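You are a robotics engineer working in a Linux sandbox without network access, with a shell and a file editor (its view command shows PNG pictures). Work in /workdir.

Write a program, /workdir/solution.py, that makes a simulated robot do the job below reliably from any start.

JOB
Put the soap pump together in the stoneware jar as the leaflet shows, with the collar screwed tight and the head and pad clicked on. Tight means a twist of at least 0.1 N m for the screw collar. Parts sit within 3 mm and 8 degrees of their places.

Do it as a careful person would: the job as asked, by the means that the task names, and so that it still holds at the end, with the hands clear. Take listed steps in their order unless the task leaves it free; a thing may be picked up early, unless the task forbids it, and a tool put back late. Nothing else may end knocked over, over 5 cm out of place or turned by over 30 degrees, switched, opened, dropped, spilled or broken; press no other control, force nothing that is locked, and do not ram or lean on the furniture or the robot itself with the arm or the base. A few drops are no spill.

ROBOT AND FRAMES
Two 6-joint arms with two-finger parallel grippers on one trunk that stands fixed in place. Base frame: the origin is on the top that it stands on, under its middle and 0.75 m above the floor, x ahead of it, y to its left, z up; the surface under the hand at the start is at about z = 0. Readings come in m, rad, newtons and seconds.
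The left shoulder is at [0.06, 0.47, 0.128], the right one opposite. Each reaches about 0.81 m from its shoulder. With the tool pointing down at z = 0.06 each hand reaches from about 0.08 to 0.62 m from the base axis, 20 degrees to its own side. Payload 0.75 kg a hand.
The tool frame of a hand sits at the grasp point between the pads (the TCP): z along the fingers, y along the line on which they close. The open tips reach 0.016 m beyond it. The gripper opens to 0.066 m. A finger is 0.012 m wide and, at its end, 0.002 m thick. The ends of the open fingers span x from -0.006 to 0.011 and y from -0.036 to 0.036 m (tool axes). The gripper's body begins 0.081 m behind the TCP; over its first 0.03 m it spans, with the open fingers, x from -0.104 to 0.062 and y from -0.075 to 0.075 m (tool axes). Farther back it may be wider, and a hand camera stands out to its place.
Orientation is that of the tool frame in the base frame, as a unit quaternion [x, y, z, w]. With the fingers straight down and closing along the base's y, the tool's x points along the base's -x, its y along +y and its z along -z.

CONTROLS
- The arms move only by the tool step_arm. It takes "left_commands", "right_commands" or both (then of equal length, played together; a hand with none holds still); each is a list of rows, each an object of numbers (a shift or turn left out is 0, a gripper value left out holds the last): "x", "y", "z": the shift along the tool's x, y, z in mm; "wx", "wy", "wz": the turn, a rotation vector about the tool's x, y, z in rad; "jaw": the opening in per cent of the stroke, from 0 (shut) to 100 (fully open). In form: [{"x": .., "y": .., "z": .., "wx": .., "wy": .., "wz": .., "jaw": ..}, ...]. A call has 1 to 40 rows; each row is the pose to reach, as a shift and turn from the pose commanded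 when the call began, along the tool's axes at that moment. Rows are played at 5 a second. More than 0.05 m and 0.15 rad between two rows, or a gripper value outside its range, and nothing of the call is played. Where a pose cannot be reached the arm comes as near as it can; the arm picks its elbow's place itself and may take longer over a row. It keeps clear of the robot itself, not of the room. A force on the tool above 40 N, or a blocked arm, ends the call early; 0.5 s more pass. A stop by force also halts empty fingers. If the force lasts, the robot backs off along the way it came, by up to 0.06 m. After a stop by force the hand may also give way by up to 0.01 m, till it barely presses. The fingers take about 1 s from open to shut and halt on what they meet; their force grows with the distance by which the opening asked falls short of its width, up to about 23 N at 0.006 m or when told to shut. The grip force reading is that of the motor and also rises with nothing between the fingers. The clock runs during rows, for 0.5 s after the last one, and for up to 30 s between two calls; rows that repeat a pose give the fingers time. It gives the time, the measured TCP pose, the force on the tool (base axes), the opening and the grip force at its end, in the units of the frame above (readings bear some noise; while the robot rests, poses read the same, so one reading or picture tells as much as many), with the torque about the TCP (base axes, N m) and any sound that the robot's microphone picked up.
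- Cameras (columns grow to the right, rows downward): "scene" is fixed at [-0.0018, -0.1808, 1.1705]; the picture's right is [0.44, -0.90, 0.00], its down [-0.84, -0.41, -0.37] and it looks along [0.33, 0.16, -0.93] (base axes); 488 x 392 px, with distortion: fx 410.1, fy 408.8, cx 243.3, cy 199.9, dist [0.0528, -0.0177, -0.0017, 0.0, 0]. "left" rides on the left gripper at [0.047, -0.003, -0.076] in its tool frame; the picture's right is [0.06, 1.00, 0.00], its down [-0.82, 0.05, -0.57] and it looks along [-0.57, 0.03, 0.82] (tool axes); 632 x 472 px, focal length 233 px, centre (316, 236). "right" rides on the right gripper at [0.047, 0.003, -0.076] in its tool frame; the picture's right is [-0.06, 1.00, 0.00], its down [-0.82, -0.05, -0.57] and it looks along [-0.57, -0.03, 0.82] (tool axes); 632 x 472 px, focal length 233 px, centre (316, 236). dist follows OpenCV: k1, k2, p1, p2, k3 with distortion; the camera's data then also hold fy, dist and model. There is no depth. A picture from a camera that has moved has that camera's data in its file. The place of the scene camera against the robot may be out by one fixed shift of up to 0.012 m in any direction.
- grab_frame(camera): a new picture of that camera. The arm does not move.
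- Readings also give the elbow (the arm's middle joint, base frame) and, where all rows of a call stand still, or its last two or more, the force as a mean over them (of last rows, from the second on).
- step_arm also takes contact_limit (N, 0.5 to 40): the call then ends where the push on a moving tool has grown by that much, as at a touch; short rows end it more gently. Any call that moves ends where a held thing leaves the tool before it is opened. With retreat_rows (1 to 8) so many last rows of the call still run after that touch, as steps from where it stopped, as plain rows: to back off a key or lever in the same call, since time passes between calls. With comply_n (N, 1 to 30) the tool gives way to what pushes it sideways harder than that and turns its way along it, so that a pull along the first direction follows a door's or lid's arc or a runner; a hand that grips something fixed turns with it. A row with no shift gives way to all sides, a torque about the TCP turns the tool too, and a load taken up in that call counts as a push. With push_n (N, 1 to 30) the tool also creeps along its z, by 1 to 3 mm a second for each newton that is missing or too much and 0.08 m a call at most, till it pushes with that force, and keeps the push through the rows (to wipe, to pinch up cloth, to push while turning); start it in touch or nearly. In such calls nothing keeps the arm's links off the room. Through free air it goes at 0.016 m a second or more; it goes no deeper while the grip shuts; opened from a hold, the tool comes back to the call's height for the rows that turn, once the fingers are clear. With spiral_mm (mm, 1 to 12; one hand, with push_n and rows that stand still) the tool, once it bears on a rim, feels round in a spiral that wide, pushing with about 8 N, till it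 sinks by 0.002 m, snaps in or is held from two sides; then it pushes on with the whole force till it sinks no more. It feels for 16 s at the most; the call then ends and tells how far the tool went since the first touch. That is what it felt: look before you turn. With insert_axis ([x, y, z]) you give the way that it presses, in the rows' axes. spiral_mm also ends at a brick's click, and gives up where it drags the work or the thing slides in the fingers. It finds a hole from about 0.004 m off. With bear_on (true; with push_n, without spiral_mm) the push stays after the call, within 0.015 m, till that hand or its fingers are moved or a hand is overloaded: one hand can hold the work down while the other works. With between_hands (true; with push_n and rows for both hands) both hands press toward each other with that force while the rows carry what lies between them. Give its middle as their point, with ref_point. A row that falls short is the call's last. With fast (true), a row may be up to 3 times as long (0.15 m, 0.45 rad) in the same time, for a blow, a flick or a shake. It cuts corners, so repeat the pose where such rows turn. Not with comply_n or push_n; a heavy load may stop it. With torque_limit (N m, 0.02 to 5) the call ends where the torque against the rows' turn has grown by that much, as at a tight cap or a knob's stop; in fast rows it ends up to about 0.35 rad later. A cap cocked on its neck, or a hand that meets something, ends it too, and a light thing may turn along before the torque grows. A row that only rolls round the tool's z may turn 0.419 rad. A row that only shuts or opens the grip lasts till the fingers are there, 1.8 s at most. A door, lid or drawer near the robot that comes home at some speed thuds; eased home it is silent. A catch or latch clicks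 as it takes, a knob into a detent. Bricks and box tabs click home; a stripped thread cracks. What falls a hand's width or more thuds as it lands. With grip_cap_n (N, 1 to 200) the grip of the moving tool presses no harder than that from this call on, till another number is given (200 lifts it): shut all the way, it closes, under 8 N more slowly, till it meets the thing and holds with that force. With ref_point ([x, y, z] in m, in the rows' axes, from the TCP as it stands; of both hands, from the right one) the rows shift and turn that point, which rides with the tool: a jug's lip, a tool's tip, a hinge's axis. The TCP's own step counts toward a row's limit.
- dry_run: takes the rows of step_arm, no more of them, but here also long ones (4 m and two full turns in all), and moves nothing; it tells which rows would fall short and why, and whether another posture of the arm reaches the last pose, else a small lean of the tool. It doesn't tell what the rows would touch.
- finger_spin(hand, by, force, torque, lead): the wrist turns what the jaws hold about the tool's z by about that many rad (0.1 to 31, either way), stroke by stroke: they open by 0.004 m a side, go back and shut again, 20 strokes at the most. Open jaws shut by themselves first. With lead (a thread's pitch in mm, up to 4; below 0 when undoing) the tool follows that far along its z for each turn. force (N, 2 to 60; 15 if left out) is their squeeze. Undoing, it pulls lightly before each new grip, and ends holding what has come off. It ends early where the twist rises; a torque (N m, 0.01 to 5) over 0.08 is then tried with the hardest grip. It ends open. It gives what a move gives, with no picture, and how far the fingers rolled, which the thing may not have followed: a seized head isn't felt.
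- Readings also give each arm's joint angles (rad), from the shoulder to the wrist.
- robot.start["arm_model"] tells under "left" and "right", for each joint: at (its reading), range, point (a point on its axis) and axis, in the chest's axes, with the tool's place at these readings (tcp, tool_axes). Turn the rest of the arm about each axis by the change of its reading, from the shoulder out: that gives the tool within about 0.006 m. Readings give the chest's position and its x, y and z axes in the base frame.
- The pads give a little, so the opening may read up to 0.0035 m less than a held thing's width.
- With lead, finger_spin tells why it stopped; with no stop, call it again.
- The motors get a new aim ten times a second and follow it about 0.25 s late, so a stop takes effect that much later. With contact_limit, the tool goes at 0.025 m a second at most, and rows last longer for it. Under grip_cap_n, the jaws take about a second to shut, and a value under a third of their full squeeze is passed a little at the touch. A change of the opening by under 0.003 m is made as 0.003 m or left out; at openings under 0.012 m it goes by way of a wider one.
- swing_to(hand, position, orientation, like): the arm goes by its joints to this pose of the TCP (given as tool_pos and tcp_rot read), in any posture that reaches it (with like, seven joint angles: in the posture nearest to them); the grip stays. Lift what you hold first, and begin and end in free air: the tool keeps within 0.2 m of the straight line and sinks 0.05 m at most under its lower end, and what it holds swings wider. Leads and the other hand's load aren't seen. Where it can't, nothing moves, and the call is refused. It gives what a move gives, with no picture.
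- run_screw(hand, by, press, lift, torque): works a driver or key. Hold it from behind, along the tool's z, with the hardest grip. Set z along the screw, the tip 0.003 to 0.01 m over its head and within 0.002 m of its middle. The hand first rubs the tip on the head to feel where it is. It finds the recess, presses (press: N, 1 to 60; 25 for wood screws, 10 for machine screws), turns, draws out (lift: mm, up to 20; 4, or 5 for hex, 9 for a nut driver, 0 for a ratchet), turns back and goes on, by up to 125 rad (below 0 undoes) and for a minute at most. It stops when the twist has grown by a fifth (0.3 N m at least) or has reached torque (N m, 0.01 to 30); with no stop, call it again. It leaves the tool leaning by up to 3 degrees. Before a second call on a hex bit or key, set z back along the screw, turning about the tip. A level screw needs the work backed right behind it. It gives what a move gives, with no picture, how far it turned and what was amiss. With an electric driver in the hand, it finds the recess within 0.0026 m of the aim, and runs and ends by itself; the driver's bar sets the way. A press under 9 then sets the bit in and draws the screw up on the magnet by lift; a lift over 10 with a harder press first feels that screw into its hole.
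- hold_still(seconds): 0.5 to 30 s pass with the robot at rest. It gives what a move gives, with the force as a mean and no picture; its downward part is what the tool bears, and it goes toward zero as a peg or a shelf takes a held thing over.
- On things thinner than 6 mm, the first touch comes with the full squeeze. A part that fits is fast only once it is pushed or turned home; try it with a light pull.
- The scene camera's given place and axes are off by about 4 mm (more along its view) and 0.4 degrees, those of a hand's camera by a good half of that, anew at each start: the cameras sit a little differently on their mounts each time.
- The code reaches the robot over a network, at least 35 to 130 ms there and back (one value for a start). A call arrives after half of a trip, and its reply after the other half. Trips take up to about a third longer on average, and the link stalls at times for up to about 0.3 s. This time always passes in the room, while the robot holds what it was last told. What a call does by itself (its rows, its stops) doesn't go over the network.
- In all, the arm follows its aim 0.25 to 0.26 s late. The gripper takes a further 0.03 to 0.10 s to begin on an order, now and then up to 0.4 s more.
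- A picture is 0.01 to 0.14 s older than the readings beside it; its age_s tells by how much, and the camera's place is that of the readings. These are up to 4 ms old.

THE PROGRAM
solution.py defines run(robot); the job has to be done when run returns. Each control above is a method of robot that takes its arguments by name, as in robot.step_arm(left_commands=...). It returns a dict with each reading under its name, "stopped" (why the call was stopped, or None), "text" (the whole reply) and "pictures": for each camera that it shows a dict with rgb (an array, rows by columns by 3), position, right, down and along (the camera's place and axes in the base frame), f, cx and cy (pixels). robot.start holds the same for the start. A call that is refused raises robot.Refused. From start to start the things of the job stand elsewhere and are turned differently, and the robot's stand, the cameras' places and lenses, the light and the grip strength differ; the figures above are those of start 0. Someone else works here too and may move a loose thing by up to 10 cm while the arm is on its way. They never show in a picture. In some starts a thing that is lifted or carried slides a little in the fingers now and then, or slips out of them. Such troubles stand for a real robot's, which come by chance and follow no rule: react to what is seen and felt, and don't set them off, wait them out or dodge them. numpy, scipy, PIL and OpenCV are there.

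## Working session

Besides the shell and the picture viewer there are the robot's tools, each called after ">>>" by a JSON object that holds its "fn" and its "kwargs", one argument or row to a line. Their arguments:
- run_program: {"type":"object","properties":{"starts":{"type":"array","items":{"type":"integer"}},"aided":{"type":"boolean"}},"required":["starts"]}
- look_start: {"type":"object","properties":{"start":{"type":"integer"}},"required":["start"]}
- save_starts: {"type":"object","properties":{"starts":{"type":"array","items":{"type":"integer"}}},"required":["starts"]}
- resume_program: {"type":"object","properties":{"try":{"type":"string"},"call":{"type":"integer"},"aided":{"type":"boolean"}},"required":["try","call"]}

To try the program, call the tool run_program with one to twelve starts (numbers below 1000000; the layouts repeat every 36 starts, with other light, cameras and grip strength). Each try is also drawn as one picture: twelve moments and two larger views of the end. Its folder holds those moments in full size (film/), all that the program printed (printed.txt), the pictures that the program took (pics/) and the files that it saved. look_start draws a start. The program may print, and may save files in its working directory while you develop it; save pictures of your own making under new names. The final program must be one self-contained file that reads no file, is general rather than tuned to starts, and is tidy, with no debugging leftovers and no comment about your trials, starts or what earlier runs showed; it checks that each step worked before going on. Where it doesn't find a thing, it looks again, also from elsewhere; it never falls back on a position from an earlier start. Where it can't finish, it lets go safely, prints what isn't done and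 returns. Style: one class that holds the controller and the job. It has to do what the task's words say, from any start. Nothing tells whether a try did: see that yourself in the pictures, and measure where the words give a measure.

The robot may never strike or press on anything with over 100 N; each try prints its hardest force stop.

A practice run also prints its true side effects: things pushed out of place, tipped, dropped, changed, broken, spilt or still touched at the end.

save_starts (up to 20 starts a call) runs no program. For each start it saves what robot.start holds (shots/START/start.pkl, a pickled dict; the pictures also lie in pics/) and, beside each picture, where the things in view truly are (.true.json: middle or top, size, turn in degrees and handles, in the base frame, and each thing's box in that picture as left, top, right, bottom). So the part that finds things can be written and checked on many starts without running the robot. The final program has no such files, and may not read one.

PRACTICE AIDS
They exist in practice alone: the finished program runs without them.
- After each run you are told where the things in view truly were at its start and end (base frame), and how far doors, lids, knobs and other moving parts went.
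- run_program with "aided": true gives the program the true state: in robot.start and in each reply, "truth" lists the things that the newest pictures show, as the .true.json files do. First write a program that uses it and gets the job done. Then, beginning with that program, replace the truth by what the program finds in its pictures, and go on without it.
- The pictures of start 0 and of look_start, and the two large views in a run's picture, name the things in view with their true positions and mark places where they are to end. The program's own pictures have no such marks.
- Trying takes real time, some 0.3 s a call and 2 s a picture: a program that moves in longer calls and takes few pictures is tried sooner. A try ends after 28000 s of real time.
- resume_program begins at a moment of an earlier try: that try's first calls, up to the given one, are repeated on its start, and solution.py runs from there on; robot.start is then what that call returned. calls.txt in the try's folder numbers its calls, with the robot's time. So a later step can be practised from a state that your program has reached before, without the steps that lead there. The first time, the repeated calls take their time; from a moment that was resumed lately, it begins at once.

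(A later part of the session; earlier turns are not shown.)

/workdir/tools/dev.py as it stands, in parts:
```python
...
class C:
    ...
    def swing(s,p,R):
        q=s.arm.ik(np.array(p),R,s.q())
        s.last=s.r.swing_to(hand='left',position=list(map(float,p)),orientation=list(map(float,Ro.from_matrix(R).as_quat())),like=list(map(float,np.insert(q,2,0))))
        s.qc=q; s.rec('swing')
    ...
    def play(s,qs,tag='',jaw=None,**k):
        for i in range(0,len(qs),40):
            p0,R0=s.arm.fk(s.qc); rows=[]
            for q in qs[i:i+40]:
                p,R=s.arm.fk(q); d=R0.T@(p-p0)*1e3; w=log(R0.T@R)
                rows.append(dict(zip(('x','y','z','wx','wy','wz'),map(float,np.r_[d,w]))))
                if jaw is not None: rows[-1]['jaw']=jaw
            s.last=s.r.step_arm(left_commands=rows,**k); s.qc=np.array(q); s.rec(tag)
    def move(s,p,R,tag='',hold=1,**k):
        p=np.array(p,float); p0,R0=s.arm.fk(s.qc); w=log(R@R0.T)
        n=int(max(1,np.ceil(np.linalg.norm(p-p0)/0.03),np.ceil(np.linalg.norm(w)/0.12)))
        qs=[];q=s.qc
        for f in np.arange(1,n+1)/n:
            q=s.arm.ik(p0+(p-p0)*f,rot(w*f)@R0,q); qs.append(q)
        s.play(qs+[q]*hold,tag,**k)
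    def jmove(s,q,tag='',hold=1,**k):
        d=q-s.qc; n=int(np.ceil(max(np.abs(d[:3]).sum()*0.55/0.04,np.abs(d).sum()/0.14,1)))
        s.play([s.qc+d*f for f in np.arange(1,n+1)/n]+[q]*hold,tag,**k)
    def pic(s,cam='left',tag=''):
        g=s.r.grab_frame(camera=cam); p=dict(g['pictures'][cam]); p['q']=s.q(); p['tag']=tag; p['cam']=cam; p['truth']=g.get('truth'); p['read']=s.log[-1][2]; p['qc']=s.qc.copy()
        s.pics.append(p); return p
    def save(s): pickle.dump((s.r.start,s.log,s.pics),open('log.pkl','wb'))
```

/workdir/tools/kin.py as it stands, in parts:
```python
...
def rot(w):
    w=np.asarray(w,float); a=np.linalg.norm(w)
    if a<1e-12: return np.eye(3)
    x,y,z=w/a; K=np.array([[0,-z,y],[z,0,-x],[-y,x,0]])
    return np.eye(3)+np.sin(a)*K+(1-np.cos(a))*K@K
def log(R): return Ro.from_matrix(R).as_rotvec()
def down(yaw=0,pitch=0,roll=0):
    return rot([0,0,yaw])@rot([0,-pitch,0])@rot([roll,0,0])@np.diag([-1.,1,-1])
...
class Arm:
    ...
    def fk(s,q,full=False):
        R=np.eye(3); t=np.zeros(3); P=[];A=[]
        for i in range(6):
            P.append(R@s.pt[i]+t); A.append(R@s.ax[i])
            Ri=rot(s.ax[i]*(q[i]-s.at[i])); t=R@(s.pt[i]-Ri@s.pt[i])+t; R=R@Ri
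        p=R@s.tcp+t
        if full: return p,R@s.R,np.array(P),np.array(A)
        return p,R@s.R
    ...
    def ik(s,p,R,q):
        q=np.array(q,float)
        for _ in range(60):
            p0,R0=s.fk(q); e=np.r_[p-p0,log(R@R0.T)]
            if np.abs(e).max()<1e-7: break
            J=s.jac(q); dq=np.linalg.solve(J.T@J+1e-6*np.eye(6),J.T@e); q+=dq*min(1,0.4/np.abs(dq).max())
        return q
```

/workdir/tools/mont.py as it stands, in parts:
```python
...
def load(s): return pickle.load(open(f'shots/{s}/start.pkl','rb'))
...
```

>>> {"fn": "run_program", "kwargs": {
  "starts": [1,5],
  "aided": true
}}

```text
start 1: the program ran to its end; ended at 158 s after 74 calls; force stops 0; side effects: none; picture: runs/007_start1/film.png
truly, at the start (base frame, m): neck seal middle [0.265, 0.325, 0.013], turned -90.0 degrees; pump barrel middle [0.435, 0.33, 0.039], turned -90.0 degrees; dip tube middle [0.435, 0.27, 0.04], turned -90.0 degrees; valve ball middle [0.287, 0.206, 0.014], turned 138.0 degrees; pump spring middle [0.371, -0.016, 0.021], turned 158.0 degrees; piston middle [0.265, 0.005, 0.038], turned -90.0 degrees; guide ring middle [0.239, 0.224, 0.017], turned 100.0 degrees; lock sleeve middle [0.229, 0.161, 0.014], turned -47.0 degrees; screw collar middle [0.316, 0.064, 0.021], turned -107.0 degrees; spout head middle [0.454, 0.069, 0.016], turned 21.0 degrees; thumb pad middle [0.34, 0.325, 0.013], turned -90.0 degrees; white spray button middle [0.399, 0.446, 0.109], slid to -0.0 (shut 0.0, open 0.005); spray hood middle [0.399, 0.446, 0.106], turned -25.0 degrees; blue spray button middle [0.461, 0.436, 0.124], slid to -0.0 (shut 0.0, open 0.005); spray top middle [0.399, 0.446, 0.053], turned -25.0 degrees; spray top middle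 [0.461, 0.436, 0.061], turned 20.0 degrees
truly, at the end (base frame, m): neck seal middle [0.265, 0.325, 0.013], turned -90.0 degrees; pump barrel middle [0.435, 0.33, 0.039], turned -90.0 degrees; dip tube middle [0.435, 0.27, 0.04], turned -90.0 degrees; valve ball middle [0.287, 0.206, 0.014], turned 138.0 degrees; pump spring middle [0.371, -0.016, 0.021], turned 158.0 degrees; piston middle [0.265, 0.005, 0.038], turned -90.0 degrees; guide ring middle [0.239, 0.224, 0.017], turned 100.0 degrees; lock sleeve middle [0.229, 0.161, 0.014], turned -47.0 degrees; screw collar middle [0.316, 0.064, 0.021], turned -107.0 degrees; spout head middle [0.454, 0.069, 0.016], turned 21.0 degrees; thumb pad middle [0.34, 0.325, 0.013], turned -90.0 degrees; stoneware jar middle [0.38, 0.17, 0.066], turned -90.0 degrees; parts board middle [0.36, 0.17, 0.022], turned -90.0 degrees; blue spray button middle [0.461, 0.436, 0.124], slid to -0.0 (shut 0.0, open 0.005); spray top middle [0.461, 0.436, 0.061], turned 20.0 degrees; white spray button middle [0.399, 0.446, 0.109], slid to -0.0 (shut 0.0, open 0.005)
truly, parts that move: white spray button slides from 0 (shut) to 5 (open) mm: -0 at the start, -0 to -0 on the way, -0 at the end; blue spray button slides from 0 (shut) to 5 (open) mm: -0 at the start, -0 to -0 on the way, -0 at the end; soap pump slides from 0 (shut) to 11 (open) mm: -0 at the start, -0 to -0 on the way, -0 at the end; pump swivel turns from 0 (shut) to 360 (open) degrees: 0 at the start, 0 to 0 on the way, 0 at the end
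143.98889446258545

start 5: the program ran to its end; ended at 172 s after 74 calls; force stops 0; side effects: none; picture: runs/007_start5/film.png
truly, at the start (base frame, m): neck seal middle [0.215, 0.375, 0.013], turned -90.0 degrees; pump barrel middle [0.385, 0.38, 0.039], turned -90.0 degrees; dip tube middle [0.385, 0.32, 0.04], turned -90.0 degrees; valve ball middle [0.245, 0.157, 0.014], turned -84.0 degrees; pump spring middle [0.425, 0.034, 0.021], turned -122.0 degrees; piston middle [0.215, 0.055, 0.038], turned -90.0 degrees; guide ring middle [0.177, 0.173, 0.017], turned -56.0 degrees; lock sleeve middle [0.241, 0.207, 0.014], turned 146.0 degrees; screw collar middle [0.28, 0.049, 0.021], turned -95.0 degrees; spout head middle [0.431, 0.26, 0.016], turned -131.0 degrees; thumb pad middle [0.29, 0.375, 0.013], turned -90.0 degrees; bottle cap middle [0.34, -0.285, 0.081], turned -95.0 degrees; bottle cap middle [0.25, -0.28, 0.081], turned -85.0 degrees; blue spray button middle [0.411, 0.486, 0.124], slid to -0.0 (shut 0.0, open 0.005); spray top middle [0.349, 0.496, 0.053], turned -25.0 degrees; medium travel bottle middle [0.34, -0.285, 0.043], turned -95.0 degrees
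truly, at the end (base frame, m): neck seal middle [0.215, 0.375, 0.013], turned -90.0 degrees; pump barrel middle [0.385, 0.38, 0.039], turned -90.0 degrees; dip tube middle [0.385, 0.32, 0.04], turned -90.0 degrees; valve ball middle [0.245, 0.157, 0.014], turned -84.0 degrees; pump spring middle [0.425, 0.034, 0.021], turned -122.0 degrees; piston middle [0.215, 0.055, 0.038], turned -90.0 degrees; guide ring middle [0.177, 0.173, 0.017], turned -56.0 degrees; lock sleeve middle [0.241, 0.207, 0.014], turned 146.0 degrees; screw collar middle [0.28, 0.049, 0.021], turned -95.0 degrees; spout head middle [0.431, 0.26, 0.016], turned -131.0 degrees; thumb pad middle [0.29, 0.375, 0.013], turned -90.0 degrees; stoneware jar middle [0.33, 0.22, 0.066], turned -90.0 degrees; parts board middle [0.31, 0.22, 0.022], turned -90.0 degrees; white spray button middle [0.349, 0.496, 0.109], slid to -0.0 (shut 0.0, open 0.005); spray hood middle [0.349, 0.496, 0.106], turned -25.0 degrees; blue spray button middle [0.411, 0.486, 0.124], slid to -0.0 (shut 0.0, open 0.005)
truly, parts that move: blue spray button slides from 0 (shut) to 5 (open) mm: -0 at the start, -0 to -0 on the way, -0 at the end; white spray button slides from 0 (shut) to 5 (open) mm: -0 at the start, -0 to -0 on the way, -0 at the end; soap pump slides from 0 (shut) to 11 (open) mm: -0 at the start, -0 to -0 on the way, -0 at the end; pump swivel turns from 0 (shut) to 360 (open) degrees: 0 at the start, 0 to 0 on the way, 0 at the end
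157.56319952011108
```

```bash
cd /workdir; python3 - <<'E'
import pickle,cv2,numpy as np
st,L,P=pickle.load(open('runs/007_start1/log.pkl','rb'))
st5,L5,P5=pickle.load(open('runs/007_start5/log.pkl','rb'))
ims=[P[i]['rgb'] for i in (0,3,7)]+[P5[i]['rgb'] for i in (0,5,9)]
m=np.vstack([np.hstack(ims[:2]),np.hstack(ims[2:4]),np.hstack(ims[4:])])
cv2.imwrite('view/a.png',m[...,::-1])
T={}
for p in P:
    for t in p['truth']: T[t['name']]=t
for n in ('parts board','stoneware jar'): print(T[n])
print(list(T))
E
```

```text
{'name': 'parts board', 'centre': [0.36, 0.17, 0.022], 'size': [0.39, 0.27, 0.043], 'yaw': -90.0, 'tilt': 0, 'foot_top_z': [0.0, 0.043]}
{'name': 'stoneware jar', 'centre': [0.38, 0.17, 0.066], 'size': [0.104, 0.104, 0.118], 'yaw': -90.0, 'tilt': 0, 'foot_top_z': [0.007, 0.125]}
['neck seal', 'pump barrel', 'dip tube', 'valve ball', 'pump spring', 'piston', 'guide ring', 'lock sleeve', 'screw collar', 'spout head', 'thumb pad', 'stoneware jar', 'parts board', 'white spray button', 'spray hood', 'blue spray button', 'spray top', 'bottle cap', 'dosing cup', 'medium travel bottle', 'soap pump', 'pump swivel', 'jar lid', 'jar pump leaflet']
```

View /workdir/view/a.png

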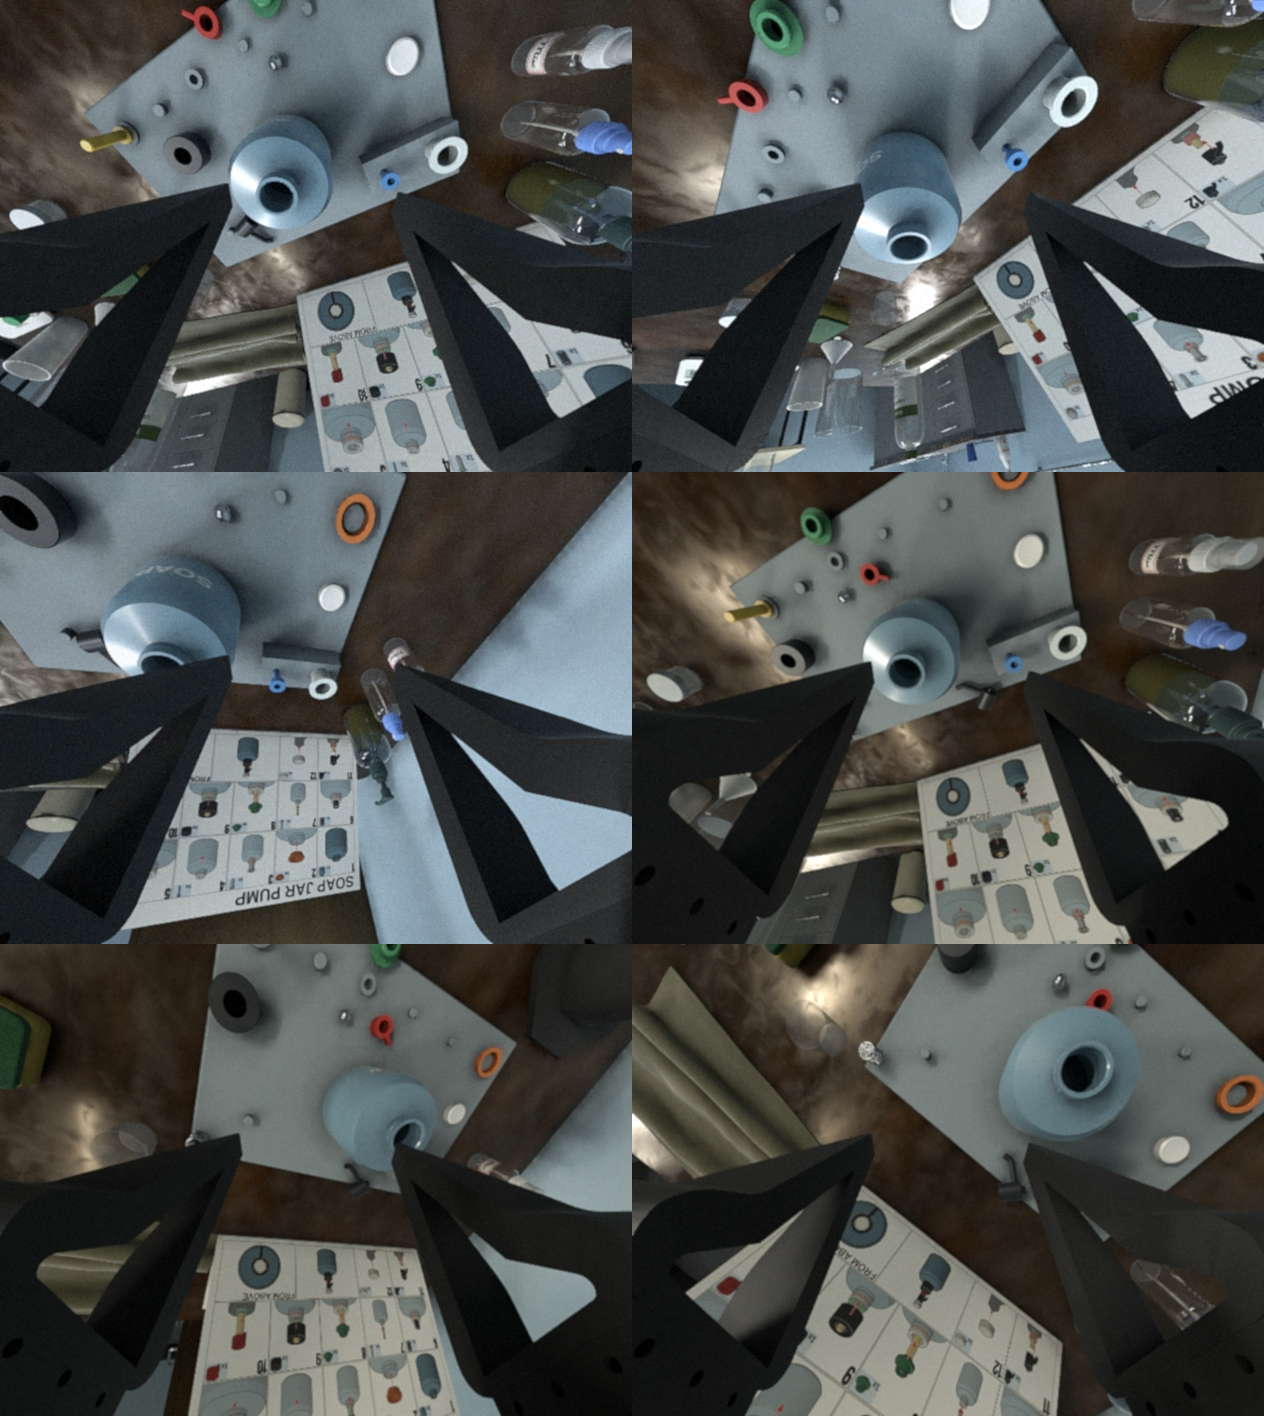

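```bash
cd /workdir
cat > tools/vis.py <<'E'
import numpy as np, cv2
from kin import rot, log
class Shape:
    """profile: (r,z) mm, walked so that the outside is on the right (up the outer wall). boxes: (centre, half, rotvec)"""
    def __init__(s, profile=(), boxes=(), ball=0):
        s.prof=np.array(profile,float).reshape(-1,2)*1e-3; s.ball=ball*1e-3
        s.boxes=[(np.array(c)*1e-3,np.array(h)*1e-3,rot(w)) for c,h,w in boxes]
        ext=[s.ball]+list(np.linalg.norm(s.prof,axis=1))+[np.linalg.norm(c)+np.linalg.norm(h) for c,h,_ in s.boxes]
        s.reach=max(ext)
    def edges(s,eye,step):
        P=[];T=[];K=[]
        def line(a,b,k):
            n=max(1,min(80,int(np.linalg.norm(b-a)/step))); f=(np.arange(n)+.5)[:,None]/n
            P.append(a+(b-a)*f); T.append(np.tile((b-a)/np.linalg.norm(b-a),(n,1))); K.append(np.full(n,k))
        for i,(r,z) in enumerate(s.prof):
            if r>0 and not (i==len(s.prof)-1 and np.allclose(s.prof[0],s.prof[-1])):
                n=int(np.clip(2*np.pi*r/step,12,120)); a=np.arange(n)*2*np.pi/n
                P.append(np.c_[r*np.cos(a),r*np.sin(a),np.full(n,z)]); T.append(np.c_[-np.sin(a),np.cos(a),np.zeros(n)]); K.append(np.full(n,i))
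        rho=np.hypot(eye[0],eye[1]); phi=np.arctan2(eye[1],eye[0])
        for i,((r1,z1),(r2,z2)) in enumerate(zip(s.prof[:-1],s.prof[1:])):
            if z2-z1>1e-5:
                c=(r1+(r2-r1)/(z2-z1)*(eye[2]-z1))/max(rho,1e-9)
                if abs(c)<1:
                    for a in (phi+np.arccos(c),phi-np.arccos(c)):
                        u=np.array([np.cos(a),np.sin(a)]); line(np.r_[r1*u,z1],np.r_[r2*u,z2],100+i)
        for j,(c,h,R) in enumerate(s.boxes):
            for k in range(3):
                for a in (-1,1):
                    for b in (-1,1):
                        v=np.roll([1,a,b],k)*h; w=v.copy(); w[k]*=-1
                        line(c+R@v,c+R@w,200+j*12+k*4+(a+1)+(b+1)//2)
        if s.ball:
            d=np.linalg.norm(eye); e=eye/d; u=np.cross(e,[.3,.5,.81]); u/=np.linalg.norm(u); v=np.cross(e,u)
            n=int(max(12,2*np.pi*s.ball/step)); a=np.arange(n)[:,None]*2*np.pi/n
            P.append(e*s.ball**2/d+s.ball*np.sqrt(1-(s.ball/d)**2)*(u*np.cos(a)+v*np.sin(a))); T.append(v*np.cos(a)-u*np.sin(a)); K.append(np.zeros(n,int))
        return np.vstack(P),np.vstack(T),np.concatenate(K)
    def hit(s,eye,D):
        """distance along unit rays D from eye to first surface"""
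        t=np.full(len(D),np.inf)
        near=np.flatnonzero(eye@eye-(D@eye)**2<s.reach**2)
        if not len(near): return t
        D=D[near]; b=np.full(len(D),np.inf)
        with np.errstate(all='ignore'):
            for (r1,z1),(r2,z2) in zip(s.prof[:-1],s.prof[1:]):
                if abs(z2-z1)<1e-7:
                    u=(z1-eye[2])/D[:,2]; r=np.hypot(eye[0]+u*D[:,0],eye[1]+u*D[:,1])
                    b=np.where((u>0)&(u<b)&(r>=min(r1,r2))&(r<=max(r1,r2)),u,b)
                else:
                    k=(r2-r1)/(z2-z1); r0=r1+k*(eye[2]-z1)
                    A=D[:,0]**2+D[:,1]**2-(k*D[:,2])**2; B=eye[0]*D[:,0]+eye[1]*D[:,1]-r0*k*D[:,2]; Cc=eye[0]**2+eye[1]**2-r0**2
                    q=np.sqrt(B*B-A*Cc)
                    for u in ((-B-q)/A,(-B+q)/A):
                        z=eye[2]+u*D[:,2]; b=np.where((u>0)&(u<b)&(z>=min(z1,z2))&(z<=max(z1,z2)),u,b)
            for c,h,R in s.boxes:
                e=(eye-c)@R; d=D@R; t1=(-h-e)/d; t2=(h-e)/d
                lo=np.minimum(t1,t2).max(1); hi=np.maximum(t1,t2).min(1); b=np.where((lo<hi)&(lo>0)&(lo<b),lo,b)
            if s.ball:
                B=D@eye; u=-B-np.sqrt(B*B-eye@eye+s.ball**2); b=np.where(u<b,u,b)
        t[near]=b
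        return t
class Body:
    def __init__(s,name,shape,p,R=None): s.name=name; s.shape=shape; s.p=np.array(p,float); s.R=np.eye(3) if R is None else R
class View:
    def __init__(s,pic):
        s.rgb=pic['rgb']; s.p=np.array(pic['position'],float); M=np.c_[pic['right'],pic['down'],pic['along']]
        u,_,v=np.linalg.svd(M); s.R=u@v; s.f=pic['f']; s.c=np.array([pic['cx'],pic['cy']])-0.5
        s.img=cv2.GaussianBlur(np.sqrt(s.rgb.astype(np.float32)+4)*16,(0,0),0.7)
        s.mask=np.ones(s.rgb.shape[:2],bool)
    def px(s,P):
        X=(P-s.p)@s.R; return X[...,:2]/X[...,2:]*s.f+s.c
    def ray(s,uv):
        uv=np.asarray(uv,float); d=np.concatenate([(uv-s.c)/s.f,np.ones(uv.shape[:-1]+(1,))],-1)@s.R.T
        return d/np.linalg.norm(d,axis=-1,keepdims=True)
    def ground(s,uv,z):
        d=s.ray(uv); return s.p+d*((z-s.p[2])/d[...,2:])
    def samples(s,b,others,spacing=3):
        eye=(s.p-b.p)@b.R; P,T,K=b.shape.edges(eye,spacing*max(np.linalg.norm(eye),.05)/s.f)
        P=P@b.R.T+b.p; T=T@b.R.T; X=(P-s.p)@s.R; ok=X[:,2]>0.02; P,T,K=P[ok],T[ok],K[ok]
        uv=s.px(P); h,w=s.mask.shape; ok=(uv>3).all(1)&(uv[:,0]<w-4)&(uv[:,1]<h-4); P,T,K,uv=P[ok],T[ok],K[ok],uv[ok]
        ok=s.mask[uv[:,1].astype(int),uv[:,0].astype(int)]
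        D=P-s.p; L=np.linalg.norm(D,axis=1); D/=L[:,None]
        for o in others:
            ok&=o.shape.hit((s.p-o.p)@o.R,D@o.R)>L-0.0006
        P,T,K,uv=P[ok],T[ok],K[ok],uv[ok]
        t=s.px(P+T*1e-5)-uv; n=np.c_[-t[:,1],t[:,0]]/np.maximum(np.linalg.norm(t,axis=1),1e-12)[:,None]
        X=(P-s.p)@s.R; G=np.c_[n,-(n*X[:,:2]).sum(1)/X[:,2]]*(s.f/X[:,2:])@s.R.T
        return P,uv,n,G,K
    def response(s,uv,n,L):
        ts=np.arange(-L,L+.01,.5); tt=np.arange(-L-.5,L+.51,.5); tang=np.c_[n[:,1],-n[:,0]]; pr=0
        for o in (-1.,0,1.):
            m=((uv+o*tang)[:,None]+tt[None,:,None]*n[:,None]).astype(np.float32)
            pr=pr+cv2.remap(s.img,m[...,0],m[...,1],cv2.INTER_LINEAR,borderMode=cv2.BORDER_REPLICATE)/3
        return ts,np.linalg.norm(pr[:,2:]-pr[:,:-2],axis=2)
    def peaks(s,uv,n,L):
        ts,g=s.response(uv,n,L)
        a,b,c=g[:,:-2],g[:,1:-1],g[:,2:]
        pk=(b>a)&(b>=c); off=np.where(pk,.25*(a-c)/np.minimum(a-2*b+c,-1e-6),0)
        w=np.where(pk,b**2/(b**2+6.**2),0)*(b>1.5)
        return ts[1:-1]+off,w
    def draw(s,bodies,scale=2,box=None,gain=1):
        im=np.clip((s.rgb/255.)**(0.7 if gain>1 else 1)*255*gain,0,255).astype(np.uint8)
        x0,y0,x1,y1=box or (0,0,im.shape[1],im.shape[0])
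        im=cv2.resize(im[y0:y1,x0:x1],None,fx=scale,fy=scale,interpolation=cv2.INTER_CUBIC)
        for b in bodies:
            for u in s.samples(b,bodies)[1]:
                cv2.circle(im,tuple(np.round(((u-[x0,y0])+.5)*scale-.5).astype(int)),1 if scale>2 else 0,(255,0,255) if b.name not in('sleeve',) else (0,255,255),-1)
        return im
def solve(J,T,W,info,x0,sig0,sig1=0.7):
    """edge points with candidate offsets T and weights W; prior x~N(x0,info^-1)"""
    x=np.zeros(J.shape[1]); sig=sig0
    for it in range(40):
        d=T-(J@x)[:,None]; k=W*np.exp(-.5*(d/sig)**2); S=k.sum(1); w=S/(S+.08); m=(k*T).sum(1)/np.maximum(S,1e-12)
        H=(J*w[:,None]).T@J/max(sig,1)**2
        xn=np.linalg.solve(H+info,J.T@(w*m)/max(sig,1)**2+info@x0)
        ch=np.abs(J@(xn-x)).max() if len(J) else 0; x=xn
        if sig<=sig1 and ch<.01: break
        sig=max(sig1,sig*.8)
    return x,H,w,m-J@x
def fit_cam(v,bodies,Ls=(20,8,4),sp=.02,sr=.08,use=None):
    p0,R0=v.p.copy(),v.R.copy(); info=np.diag([1/sp**2]*3+[1/sr**2]*3)
    for L in Ls:
        S=[v.samples(b,bodies) for b in (use or bodies)]
        P,uv,n,G,K=[np.concatenate(a) for a in zip(*S)]
        T,W=v.peaks(uv,n,L); J=-np.c_[G,np.cross(P-v.p,G)]
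        x,H,w,r=solve(J,T,W,info,np.r_[p0-v.p,log(R0@v.R.T)],L/2)
        v.p=v.p+x[:3]; v.R=rot(x[3:])@v.R
    v.H=H; v.q=(w.mean(),np.sqrt((w*r*r).sum()/w.sum()),len(w))
    return v.q
E
cat > tools/an3.py <<'E'
import sys,pickle; sys.path.insert(0,'tools')
from vis import *
st,L,P=pickle.load(open('runs/007_start1/log.pkl','rb'))
b=np.array([.36,.17,0])
B=[Body('board',Shape(boxes=[((0,0,3.5),(135,195,3.5),(0,0,0))]),b),
 Body('jar',Shape([(0,0),(52,0),(52,85),(45,95),(18.5,103),(18.5,118),(15,118),(15,100)]),b+[.02,0,.007]),
 Body('seal',Shape([(15,0),(15,8),(18.5,8),(18.5,12),(12,12),(12,0)]),b+[-.095,.155,.007]),
 Body('pad',Shape([(15,0),(15,11),(0,11)]),b+[-.02,.155,.007]),
 Body('barrel',Shape([(11,0),(11,60),(18,60),(18,64),(10,64),(10,0)]),b+[.075,.16,.007]),
 Body('piston',Shape([(10,0),(10,10),(5.5,10),(5.5,62),(0,62)]),b+[-.095,-.165,.007]),
]
ims=[]
for i in (0,3):
    v=View(P[i]); ims.append(v.draw(B,1.25)); 
    v.mask[:]=True
    print(fit_cam(v,B,(30,20,10,4))); ims.append(v.draw(B,1.25))
cv2.imwrite('view/a.png',np.vstack([np.hstack(ims[:2]),np.hstack(ims[2:])])[...,::-1])
E
sed -i 's/1 if scale>2 else 0/1/' tools/vis.py; python3 tools/an3.py
```

```text
(np.float64(0.7368548278680289), np.float64(0.6241063020760159), 684)
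(np.float64(0.6444646210589562), np.float64(0.6269170348099279), 660)
```

View /workdir/view/a.png

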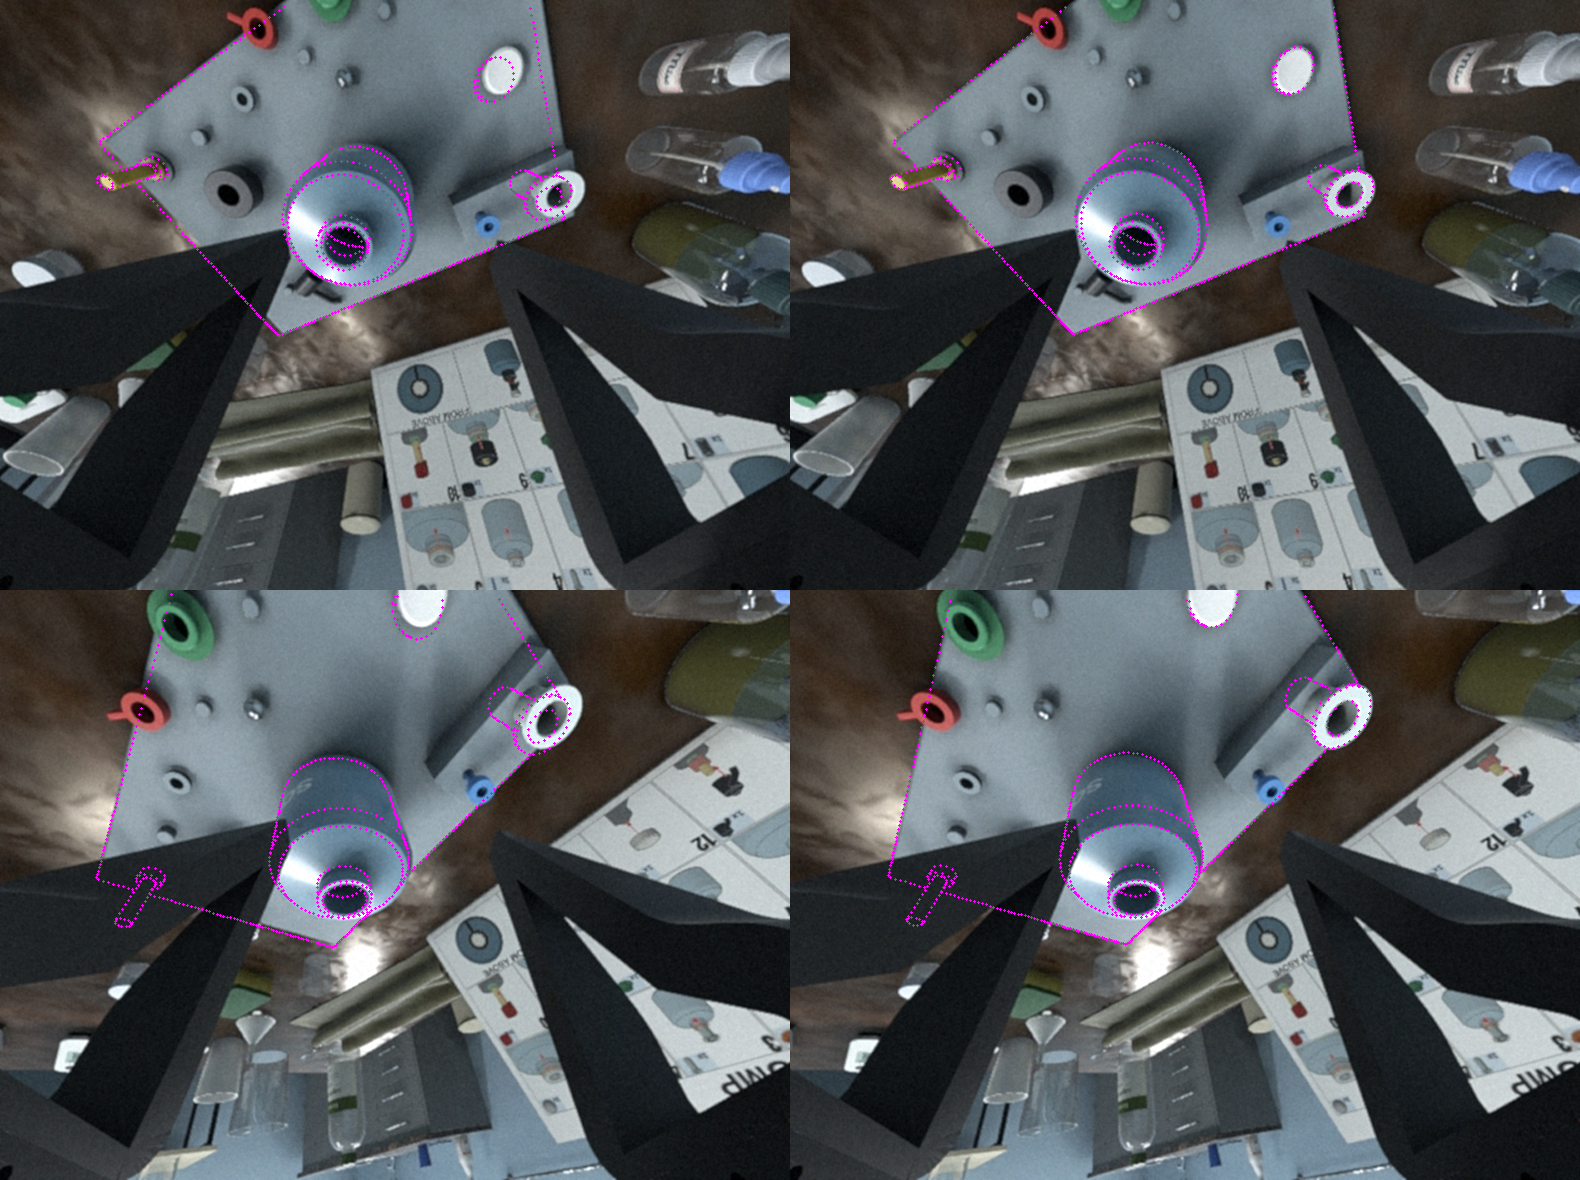

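```bash
cd /workdir; python3 - <<'E'
import pickle,cv2,numpy as np
ims=[]
for s in range(40):
    d=pickle.load(open(f'shots/{s}/start.pkl','rb')); p=d['pictures']['left']; g=p['rgb'].astype(np.float32).mean(2)
    n=np.median(np.abs(g-cv2.GaussianBlur(g,(0,0),1.5))[(g>60)&(g<200)])*1.48
    gx=np.hypot(cv2.Sobel(g,5,1,0),cv2.Sobel(g,5,0,1)); g2=cv2.GaussianBlur(g,(0,0),2); gy=np.hypot(cv2.Sobel(g2,5,1,0),cv2.Sobel(g2,5,0,1))
    print(s,'f',p['f'],d['pictures']['right']['f'],p['rgb'].shape[:2],'dist' in p,'noise %.1f sharp %.2f mean %d'%(n,np.percentile(gx,99.7)/np.percentile(gy,99.7),g.mean()),d['left_tool_pos'],d['left_finger_gap'], end=' | ' if s%2==0 else '\n')
    ims.append(cv2.resize(p['rgb'][:300],(252,120),interpolation=cv2.INTER_AREA))
cv2.imwrite('view/a.png',np.vstack([np.hstack(ims[i:i+5]) for i in range(0,40,5)])[...,::-1])
E
```

```text
0 f 233.3 233.3 (472, 632) False noise 1.1 sharp 2.67 mean 68 [0.2785, 0.3581, 0.3573] 0.066 | 1 f 233.3 233.3 (472, 632) False noise 2.8 sharp 2.12 mean 96 [0.3429, 0.4444, 0.3084] 0.0659
2 f 233.3 233.3 (472, 632) False noise 1.1 sharp 3.15 mean 73 [0.3031, 0.3529, 0.3346] 0.0659 | 3 f 233.3 233.3 (472, 632) False noise 0.9 sharp 2.68 mean 74 [0.3365, 0.4593, 0.314] 0.066
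4 f 233.3 233.3 (472, 632) False noise 1.2 sharp 2.41 mean 82 [0.2721, 0.3857, 0.3638] 0.066 | 5 f 233.3 233.3 (472, 632) False noise 1.9 sharp 1.93 mean 71 [0.2422, 0.3416, 0.365] 0.066
6 f 233.3 233.3 (472, 632) False noise 1.0 sharp 3.15 mean 77 [0.2847, 0.3075, 0.3221] 0.0661 | 7 f 233.3 233.3 (472, 632) False noise 2.3 sharp 2.58 mean 71 [0.2463, 0.3383, 0.3653] 0.0661
8 f 233.3 233.3 (472, 632) False noise 2.3 sharp 2.56 mean 78 [0.3147, 0.333, 0.2812] 0.066 | 9 f 233.3 233.3 (472, 632) False noise 0.9 sharp 2.48 mean 68 [0.3681, 0.4683, 0.2586] 0.0659
10 f 233.3 233.3 (472, 632) False noise 1.0 sharp 2.27 mean 72 [0.3491, 0.4862, 0.2594] 0.0661 | 11 f 233.3 233.3 (472, 632) False noise 1.9 sharp 2.51 mean 67 [0.2955, 0.2969, 0.3444] 0.0659
12 f 233.3 233.3 (472, 632) False noise 1.5 sharp 2.96 mean 82 [0.2998, 0.3327, 0.2908] 0.0661 | 13 f 233.3 233.3 (472, 632) False noise 0.9 sharp 2.53 mean 67 [0.2847, 0.4332, 0.3545] 0.0661
14 f 233.3 233.3 (472, 632) False noise 2.2 sharp 2.68 mean 67 [0.2314, 0.3497, 0.3849] 0.066 | 15 f 233.3 233.3 (472, 632) False noise 1.2 sharp 3.22 mean 69 [0.2764, 0.3149, 0.3354] 0.0659
16 f 233.3 233.3 (472, 632) False noise 1.7 sharp 2.74 mean 80 [0.2733, 0.4017, 0.3115] 0.066 | 17 f 233.3 233.3 (472, 632) False noise 2.1 sharp 2.81 mean 59 [0.3084, 0.3243, 0.3473] 0.066
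18 f 233.3 233.3 (472, 632) False noise 1.8 sharp 2.20 mean 64 [0.3046, 0.3664, 0.2805] 0.066 | 19 f 233.3 233.3 (472, 632) False noise 2.4 sharp 3.39 mean 87 [0.3994, 0.4308, 0.2587] 0.0659
20 f 233.3 233.3 (472, 632) False noise 1.1 sharp 3.01 mean 85 [0.3024, 0.3896, 0.2813] 0.0661 | 21 f 233.3 233.3 (472, 632) False noise 1.7 sharp 2.80 mean 89 [0.3515, 0.4665, 0.2593] 0.066
22 f 233.3 233.3 (472, 632) False noise 1.8 sharp 2.37 mean 68 [0.3216, 0.4797, 0.3221] 0.066 | 23 f 233.3 233.3 (472, 632) False noise 1.0 sharp 2.57 mean 61 [0.3263, 0.4036, 0.2598] 0.0661
24 f 233.3 233.3 (472, 632) False noise 0.9 sharp 3.33 mean 64 [0.3082, 0.4315, 0.3169] 0.0661 | 25 f 233.3 233.3 (472, 632) False noise 2.4 sharp 1.99 mean 74 [0.326, 0.3749, 0.2597] 0.066
26 f 233.3 233.3 (472, 632) False noise 1.8 sharp 3.14 mean 70 [0.3218, 0.4038, 0.3186] 0.066 | 27 f 233.3 233.3 (472, 632) False noise 2.3 sharp 2.59 mean 96 [0.3084, 0.3852, 0.2879] 0.0659
28 f 233.3 233.3 (472, 632) False noise 1.0 sharp 2.22 mean 71 [0.3554, 0.4002, 0.2857] 0.066 | 29 f 233.3 233.3 (472, 632) False noise 1.2 sharp 2.26 mean 75 [0.2818, 0.3107, 0.35] 0.066
30 f 233.3 233.3 (472, 632) False noise 0.9 sharp 2.10 mean 70 [0.3194, 0.4624, 0.3512] 0.0659 | 31 f 233.3 233.3 (472, 632) False noise 2.8 sharp 2.98 mean 77 [0.244, 0.3403, 0.3661] 0.0661
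32 f 233.3 233.3 (472, 632) False noise 1.1 sharp 1.98 mean 75 [0.3349, 0.4218, 0.3091] 0.0659 | 33 f 233.3 233.3 (472, 632) False noise 1.1 sharp 2.92 mean 80 [0.3556, 0.454, 0.2931] 0.0661
34 f 233.3 233.3 (472, 632) False noise 1.8 sharp 2.78 mean 68 [0.3093, 0.3623, 0.3077] 0.0659 | 35 f 233.3 233.3 (472, 632) False noise 1.1 sharp 2.73 mean 86 [0.3179, 0.411, 0.3212] 0.066
36 f 233.3 233.3 (472, 632) False noise 1.6 sharp 2.62 mean 73 [0.3579, 0.4343, 0.2851] 0.066 | 37 f 233.3 233.3 (472, 632) False noise 1.7 sharp 2.85 mean 67 [0.267, 0.3766, 0.3793] 0.066
38 f 233.3 233.3 (472, 632) False noise 1.9 sharp 2.52 mean 77 [0.3303, 0.3583, 0.3061] 0.0661 | 39 f 233.3 233.3 (472, 632) False noise 1.1 sharp 2.89 mean 76 [0.2723, 0.3185, 0.3522] 0.066
```

View /workdir/view/a.png

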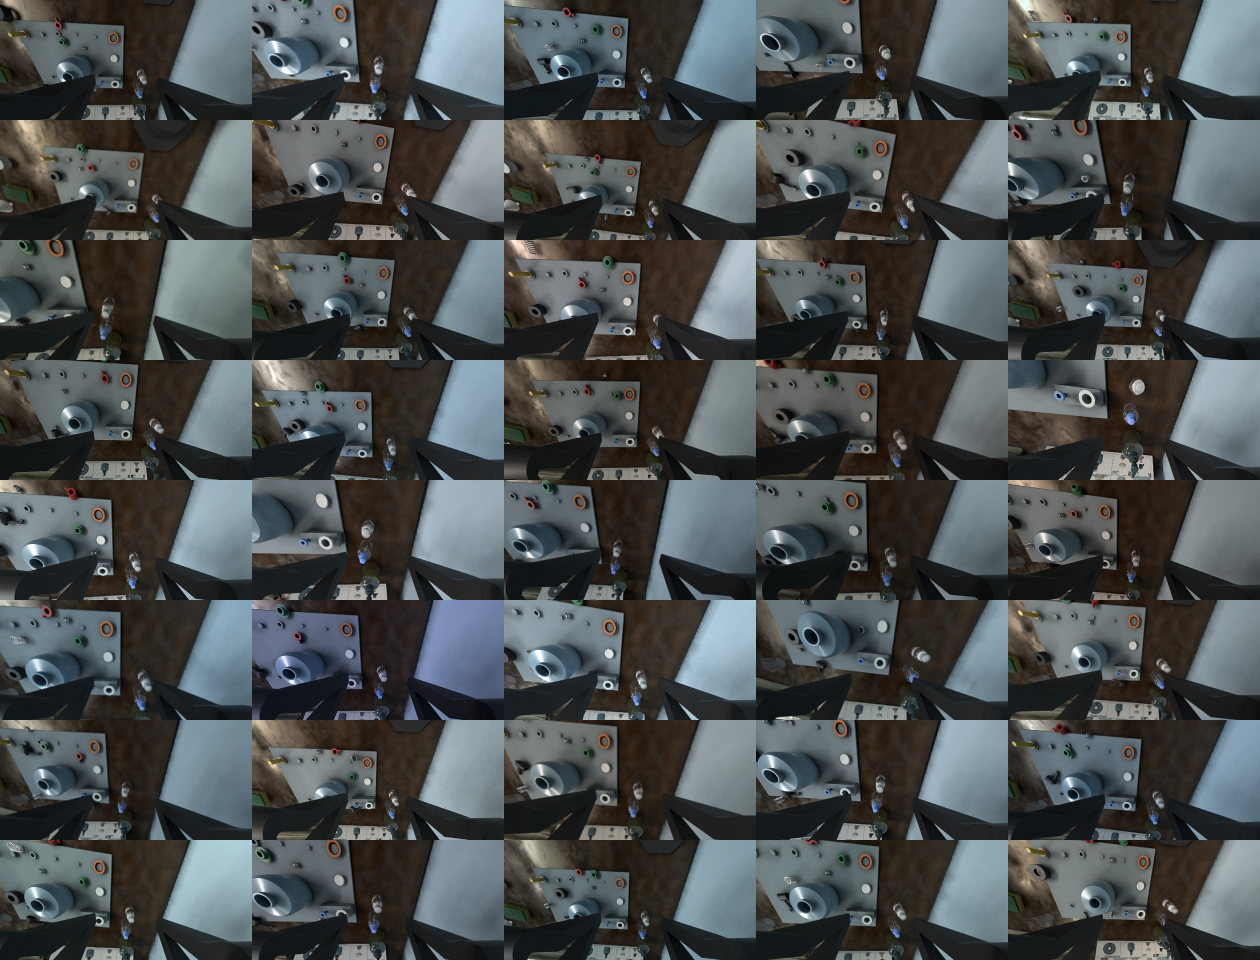

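```bash
cd /workdir; cat >> tools/dev.py <<'E'
def hand_pts(g=0.066):
    P=[]
    for z in np.linspace(0.016,-0.081,12):
        f=(0.016-z)/0.097
        for x in np.linspace(-0.006-0.025*f,0.011+0.022*f,3):
            for y in (g/2,g/2+0.003+0.04*f): P+=[(x,y,z),(x,-y,z)]
    for z in (-0.081,-0.11,-0.15):
        for x in np.linspace(-0.104,0.062,10):
            for y in np.linspace(-.075,.075,9): P.append((x,y,z))
    return np.array(P)
HP=hand_pts()
def clear(p,R,obs):
    W=HP@R.T+p; d=W[:,2].min()-0.007
    for x,y,r,h in obs:
        a=np.hypot(W[:,0]-x,W[:,1]-y)-r; b=W[:,2]-h
        d=min(d,(np.hypot(np.maximum(a,0),np.maximum(b,0))+np.minimum(np.maximum(a,b),0)).min())
    return d
E
cat > solution.py <<'E'
import sys,time,json; sys.path.insert(0,'/workdir/tools')
from dev import *
def run(robot):
    c=C(robot); rng=np.random.default_rng(1)
    T={t['name']:t for t in robot.start['truth']}
    parts=['neck seal','pump barrel','dip tube','valve ball','pump spring','piston','guide ring','lock sleeve','screw collar','spout head','thumb pad']
    obs=[(T[n]['centre'][0],T[n]['centre'][1],0.035 if n=='spout head' else 0.022,T[n]['foot_top_z'][1]) for n in parts]
    obs+=[(.38,.17,.052,.125),(.399,.446,.02,.12),(.461,.436,.02,.13),(.558,.451,.04,.175),(.5,-.12,.03,.06),(.8,.3,.22,.3)]
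    c.swing((.3,.2,0.25),down(-0.5,-.2))
    for j in (75,50,25,0,100):
        c.play([c.qc]*7,jaw=j); c.pic(tag='jaw%d'%j)
    tg=[(n,np.array(T[n]['centre'])) for n in parts]+[('jar',np.array([.38,.17,.115]))]
    tg[1][1][2]=tg[2][1][2]=.06
    for n,t in tg:
        got=[]
        for el in ([85,50,25,25] if n in('jar','spout head','screw collar') else [80,45,25]):
            best=None
            for k in range(2500):
                az=rng.uniform(-np.pi,np.pi); e=np.radians(el+rng.uniform(-5,15)); d=np.array([np.cos(az)*np.cos(e),np.sin(az)*np.cos(e),np.sin(e)])
                R=rot(np.r_[rng.uniform(-.7,.7,2),0])@down(rng.uniform(-2.5,1.2))
                dist=rng.uniform(.07,.15); cam=t+d*dist; p=cam-R@[.047,0,-.076]
                X=(t-cam)@R; u=X[1]/(X@[-.57,0,.82]); v=(X@[-.82,0,-.57])/(X@[-.57,0,.82])
                if X@[-.57,0,.82]<=0 or not((abs(u)<.9 and -.8<v<-.3) or (abs(u)<.2 and -.5<v<.5)): continue
                if best and dist>best[0]: continue
                if any(np.dot(d,g)>.85 for g in got): continue
                if min(clear(p+[0,0,h],R,obs) for h in (0,.03,.06,.1))<.018: continue
                q0=[-np.arctan2(p[1]-0.47,p[0]-0.06),0.2,1.3,0,1.6,0]
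                up=np.r_[p[:2],max(.22,p[2])]
                q=c.arm.ik(p,R,q0); q2=c.arm.ik(up,R,q)
                if not all(c.ok(a) and abs(a[3])<1.3 and a[4]>.4 and np.linalg.norm(c.arm.fk(a)[0]-b)<1e-4 for a,b in((q,p),(q2,up))): continue
                best=(dist,p,R,up,q2,d)
            if not best: print('none',n,el); continue
            dist,p,R,up,q2,d=best; got.append(d)
            c.jmove(q2); c.move(p+[0,0,.008],R); c.pic(tag=n); c.move(up,R)
    c.save()
E
```

```text
(no output)
```

>>> {"fn": "run_program", "kwargs": {
  "starts": [2],
  "aided": true
}}

```text
start 2: the program ran to its end; ended at 323 s after 128 calls; force stops 0; side effects: none; picture: runs/008_start2/film.png
truly, at the start (base frame, m): neck seal middle [0.265, 0.325, 0.013], turned -90.0 degrees; pump barrel middle [0.435, 0.33, 0.039], turned -90.0 degrees; dip tube middle [0.435, 0.27, 0.04], turned -90.0 degrees; valve ball middle [0.302, 0.202, 0.014], turned 105.0 degrees; pump spring middle [0.33, 0.089, 0.021], turned -152.0 degrees; piston middle [0.265, 0.005, 0.038], turned -90.0 degrees; guide ring middle [0.265, 0.255, 0.017], turned -90.0 degrees; lock sleeve middle [0.229, 0.178, 0.014], turned 165.0 degrees; screw collar middle [0.493, 0.158, 0.021], turned -41.0 degrees; spout head middle [0.403, 0.041, 0.016], turned 8.0 degrees; thumb pad middle [0.34, 0.325, 0.013], turned -90.0 degrees; white spray button middle [0.399, 0.446, 0.109], slid to -0.0 (shut 0.0, open 0.005); spray hood middle [0.399, 0.446, 0.106], turned -25.0 degrees; blue spray button middle [0.461, 0.436, 0.124], slid to -0.0 (shut 0.0, open 0.005); bottle cap middle [0.3, -0.33, 0.081], turned -85.0 degrees; spray top middle [0.399, 0.446, 0.053], turned -25.0 degrees
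truly, at the end (base frame, m): pump barrel middle [0.435, 0.33, 0.039], turned -90.0 degrees; dip tube middle [0.435, 0.27, 0.04], turned -90.0 degrees; piston middle [0.265, 0.005, 0.038], turned -90.0 degrees; guide ring middle [0.265, 0.255, 0.017], turned -90.0 degrees; lock sleeve middle [0.229, 0.178, 0.014], turned 165.0 degrees; screw collar middle [0.493, 0.158, 0.021], turned -41.0 degrees; thumb pad middle [0.34, 0.325, 0.013], turned -90.0 degrees; stoneware jar middle [0.38, 0.17, 0.066], turned -90.0 degrees; parts board middle [0.36, 0.17, 0.022], turned -90.0 degrees; bottle cap middle [0.3, -0.33, 0.081], turned -85.0 degrees; dosing cup middle [0.495, -0.08, 0.024], turned -70.0 degrees; bottle cap middle [0.39, -0.335, 0.081], turned -95.0 degrees; medium travel bottle middle [0.3, -0.33, 0.043], turned -85.0 degrees; medium travel bottle middle [0.39, -0.335, 0.043], turned -95.0 degrees; blue spray button middle [0.461, 0.436, 0.124], slid to -0.0 (shut 0.0, open 0.005); spray top middle [0.461, 0.436, 0.061], turned 20.0 degrees
truly, parts that move: white spray button slides from 0 (shut) to 5 (open) mm: -0 at the start, -0 to -0 on the way, -0 at the end; blue spray button slides from 0 (shut) to 5 (open) mm: -0 at the start, -0 to -0 on the way, -0 at the end; pump swivel turns from 0 (shut) to 360 (open) degrees: 0 at the start, 0 to 0 on the way, 0 at the end; soap pump slides from 0 (shut) to 11 (open) mm: -0 at the start, -0 to -0 on the way, -0 at the end
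none neck seal 25
none dip tube 25
none valve ball 80
none pump spring 25
none lock sleeve 25
none screw collar 85
none screw collar 50
none screw collar 25
none screw collar 25
none spout head 25
none thumb pad 25
```

```bash
cd /workdir; cat > tools/an4.py <<'E'
import sys,pickle; sys.path.insert(0,'tools')
from vis import *
st,L,P=pickle.load(open('runs/008_start2/log.pkl','rb'))
T={t['name']:np.array(t['centre']) for t in st['truth']}; T['jar']=np.array([.38,.17,.11]); T['pump barrel'][2]=T['dip tube'][2]=.06
ims=[]
for i,p in enumerate(P):
    if p['tag'].startswith('jaw'): continue
    v=View(p); u=v.px(T[p['tag']]); r=int((.06 if p['tag'] in('jar',) else .048 if p['tag'] in ('spout head','piston') else .03)*v.f/((T[p['tag']]-v.p)@v.R[:,2]))
    im=cv2.getRectSubPix(p['rgb'],(2*r,2*r),tuple(map(float,u))); im=cv2.resize(im,(280,280),interpolation=cv2.INTER_CUBIC)
    im=np.clip((im/255.)**.7*290,0,255).astype(np.uint8)[::-1,::-1].copy(); cv2.putText(im,str(i),(3,18),0,.6,(255,255,0),2); ims.append(im)
while len(ims)%6: ims.append(ims[0]*0)
cv2.imwrite('view/a.png',np.vstack([np.hstack(ims[i:i+6]) for i in range(0,len(ims),6)])[...,::-1])
E
python3 tools/an4.py
```

```text
(no output)
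```

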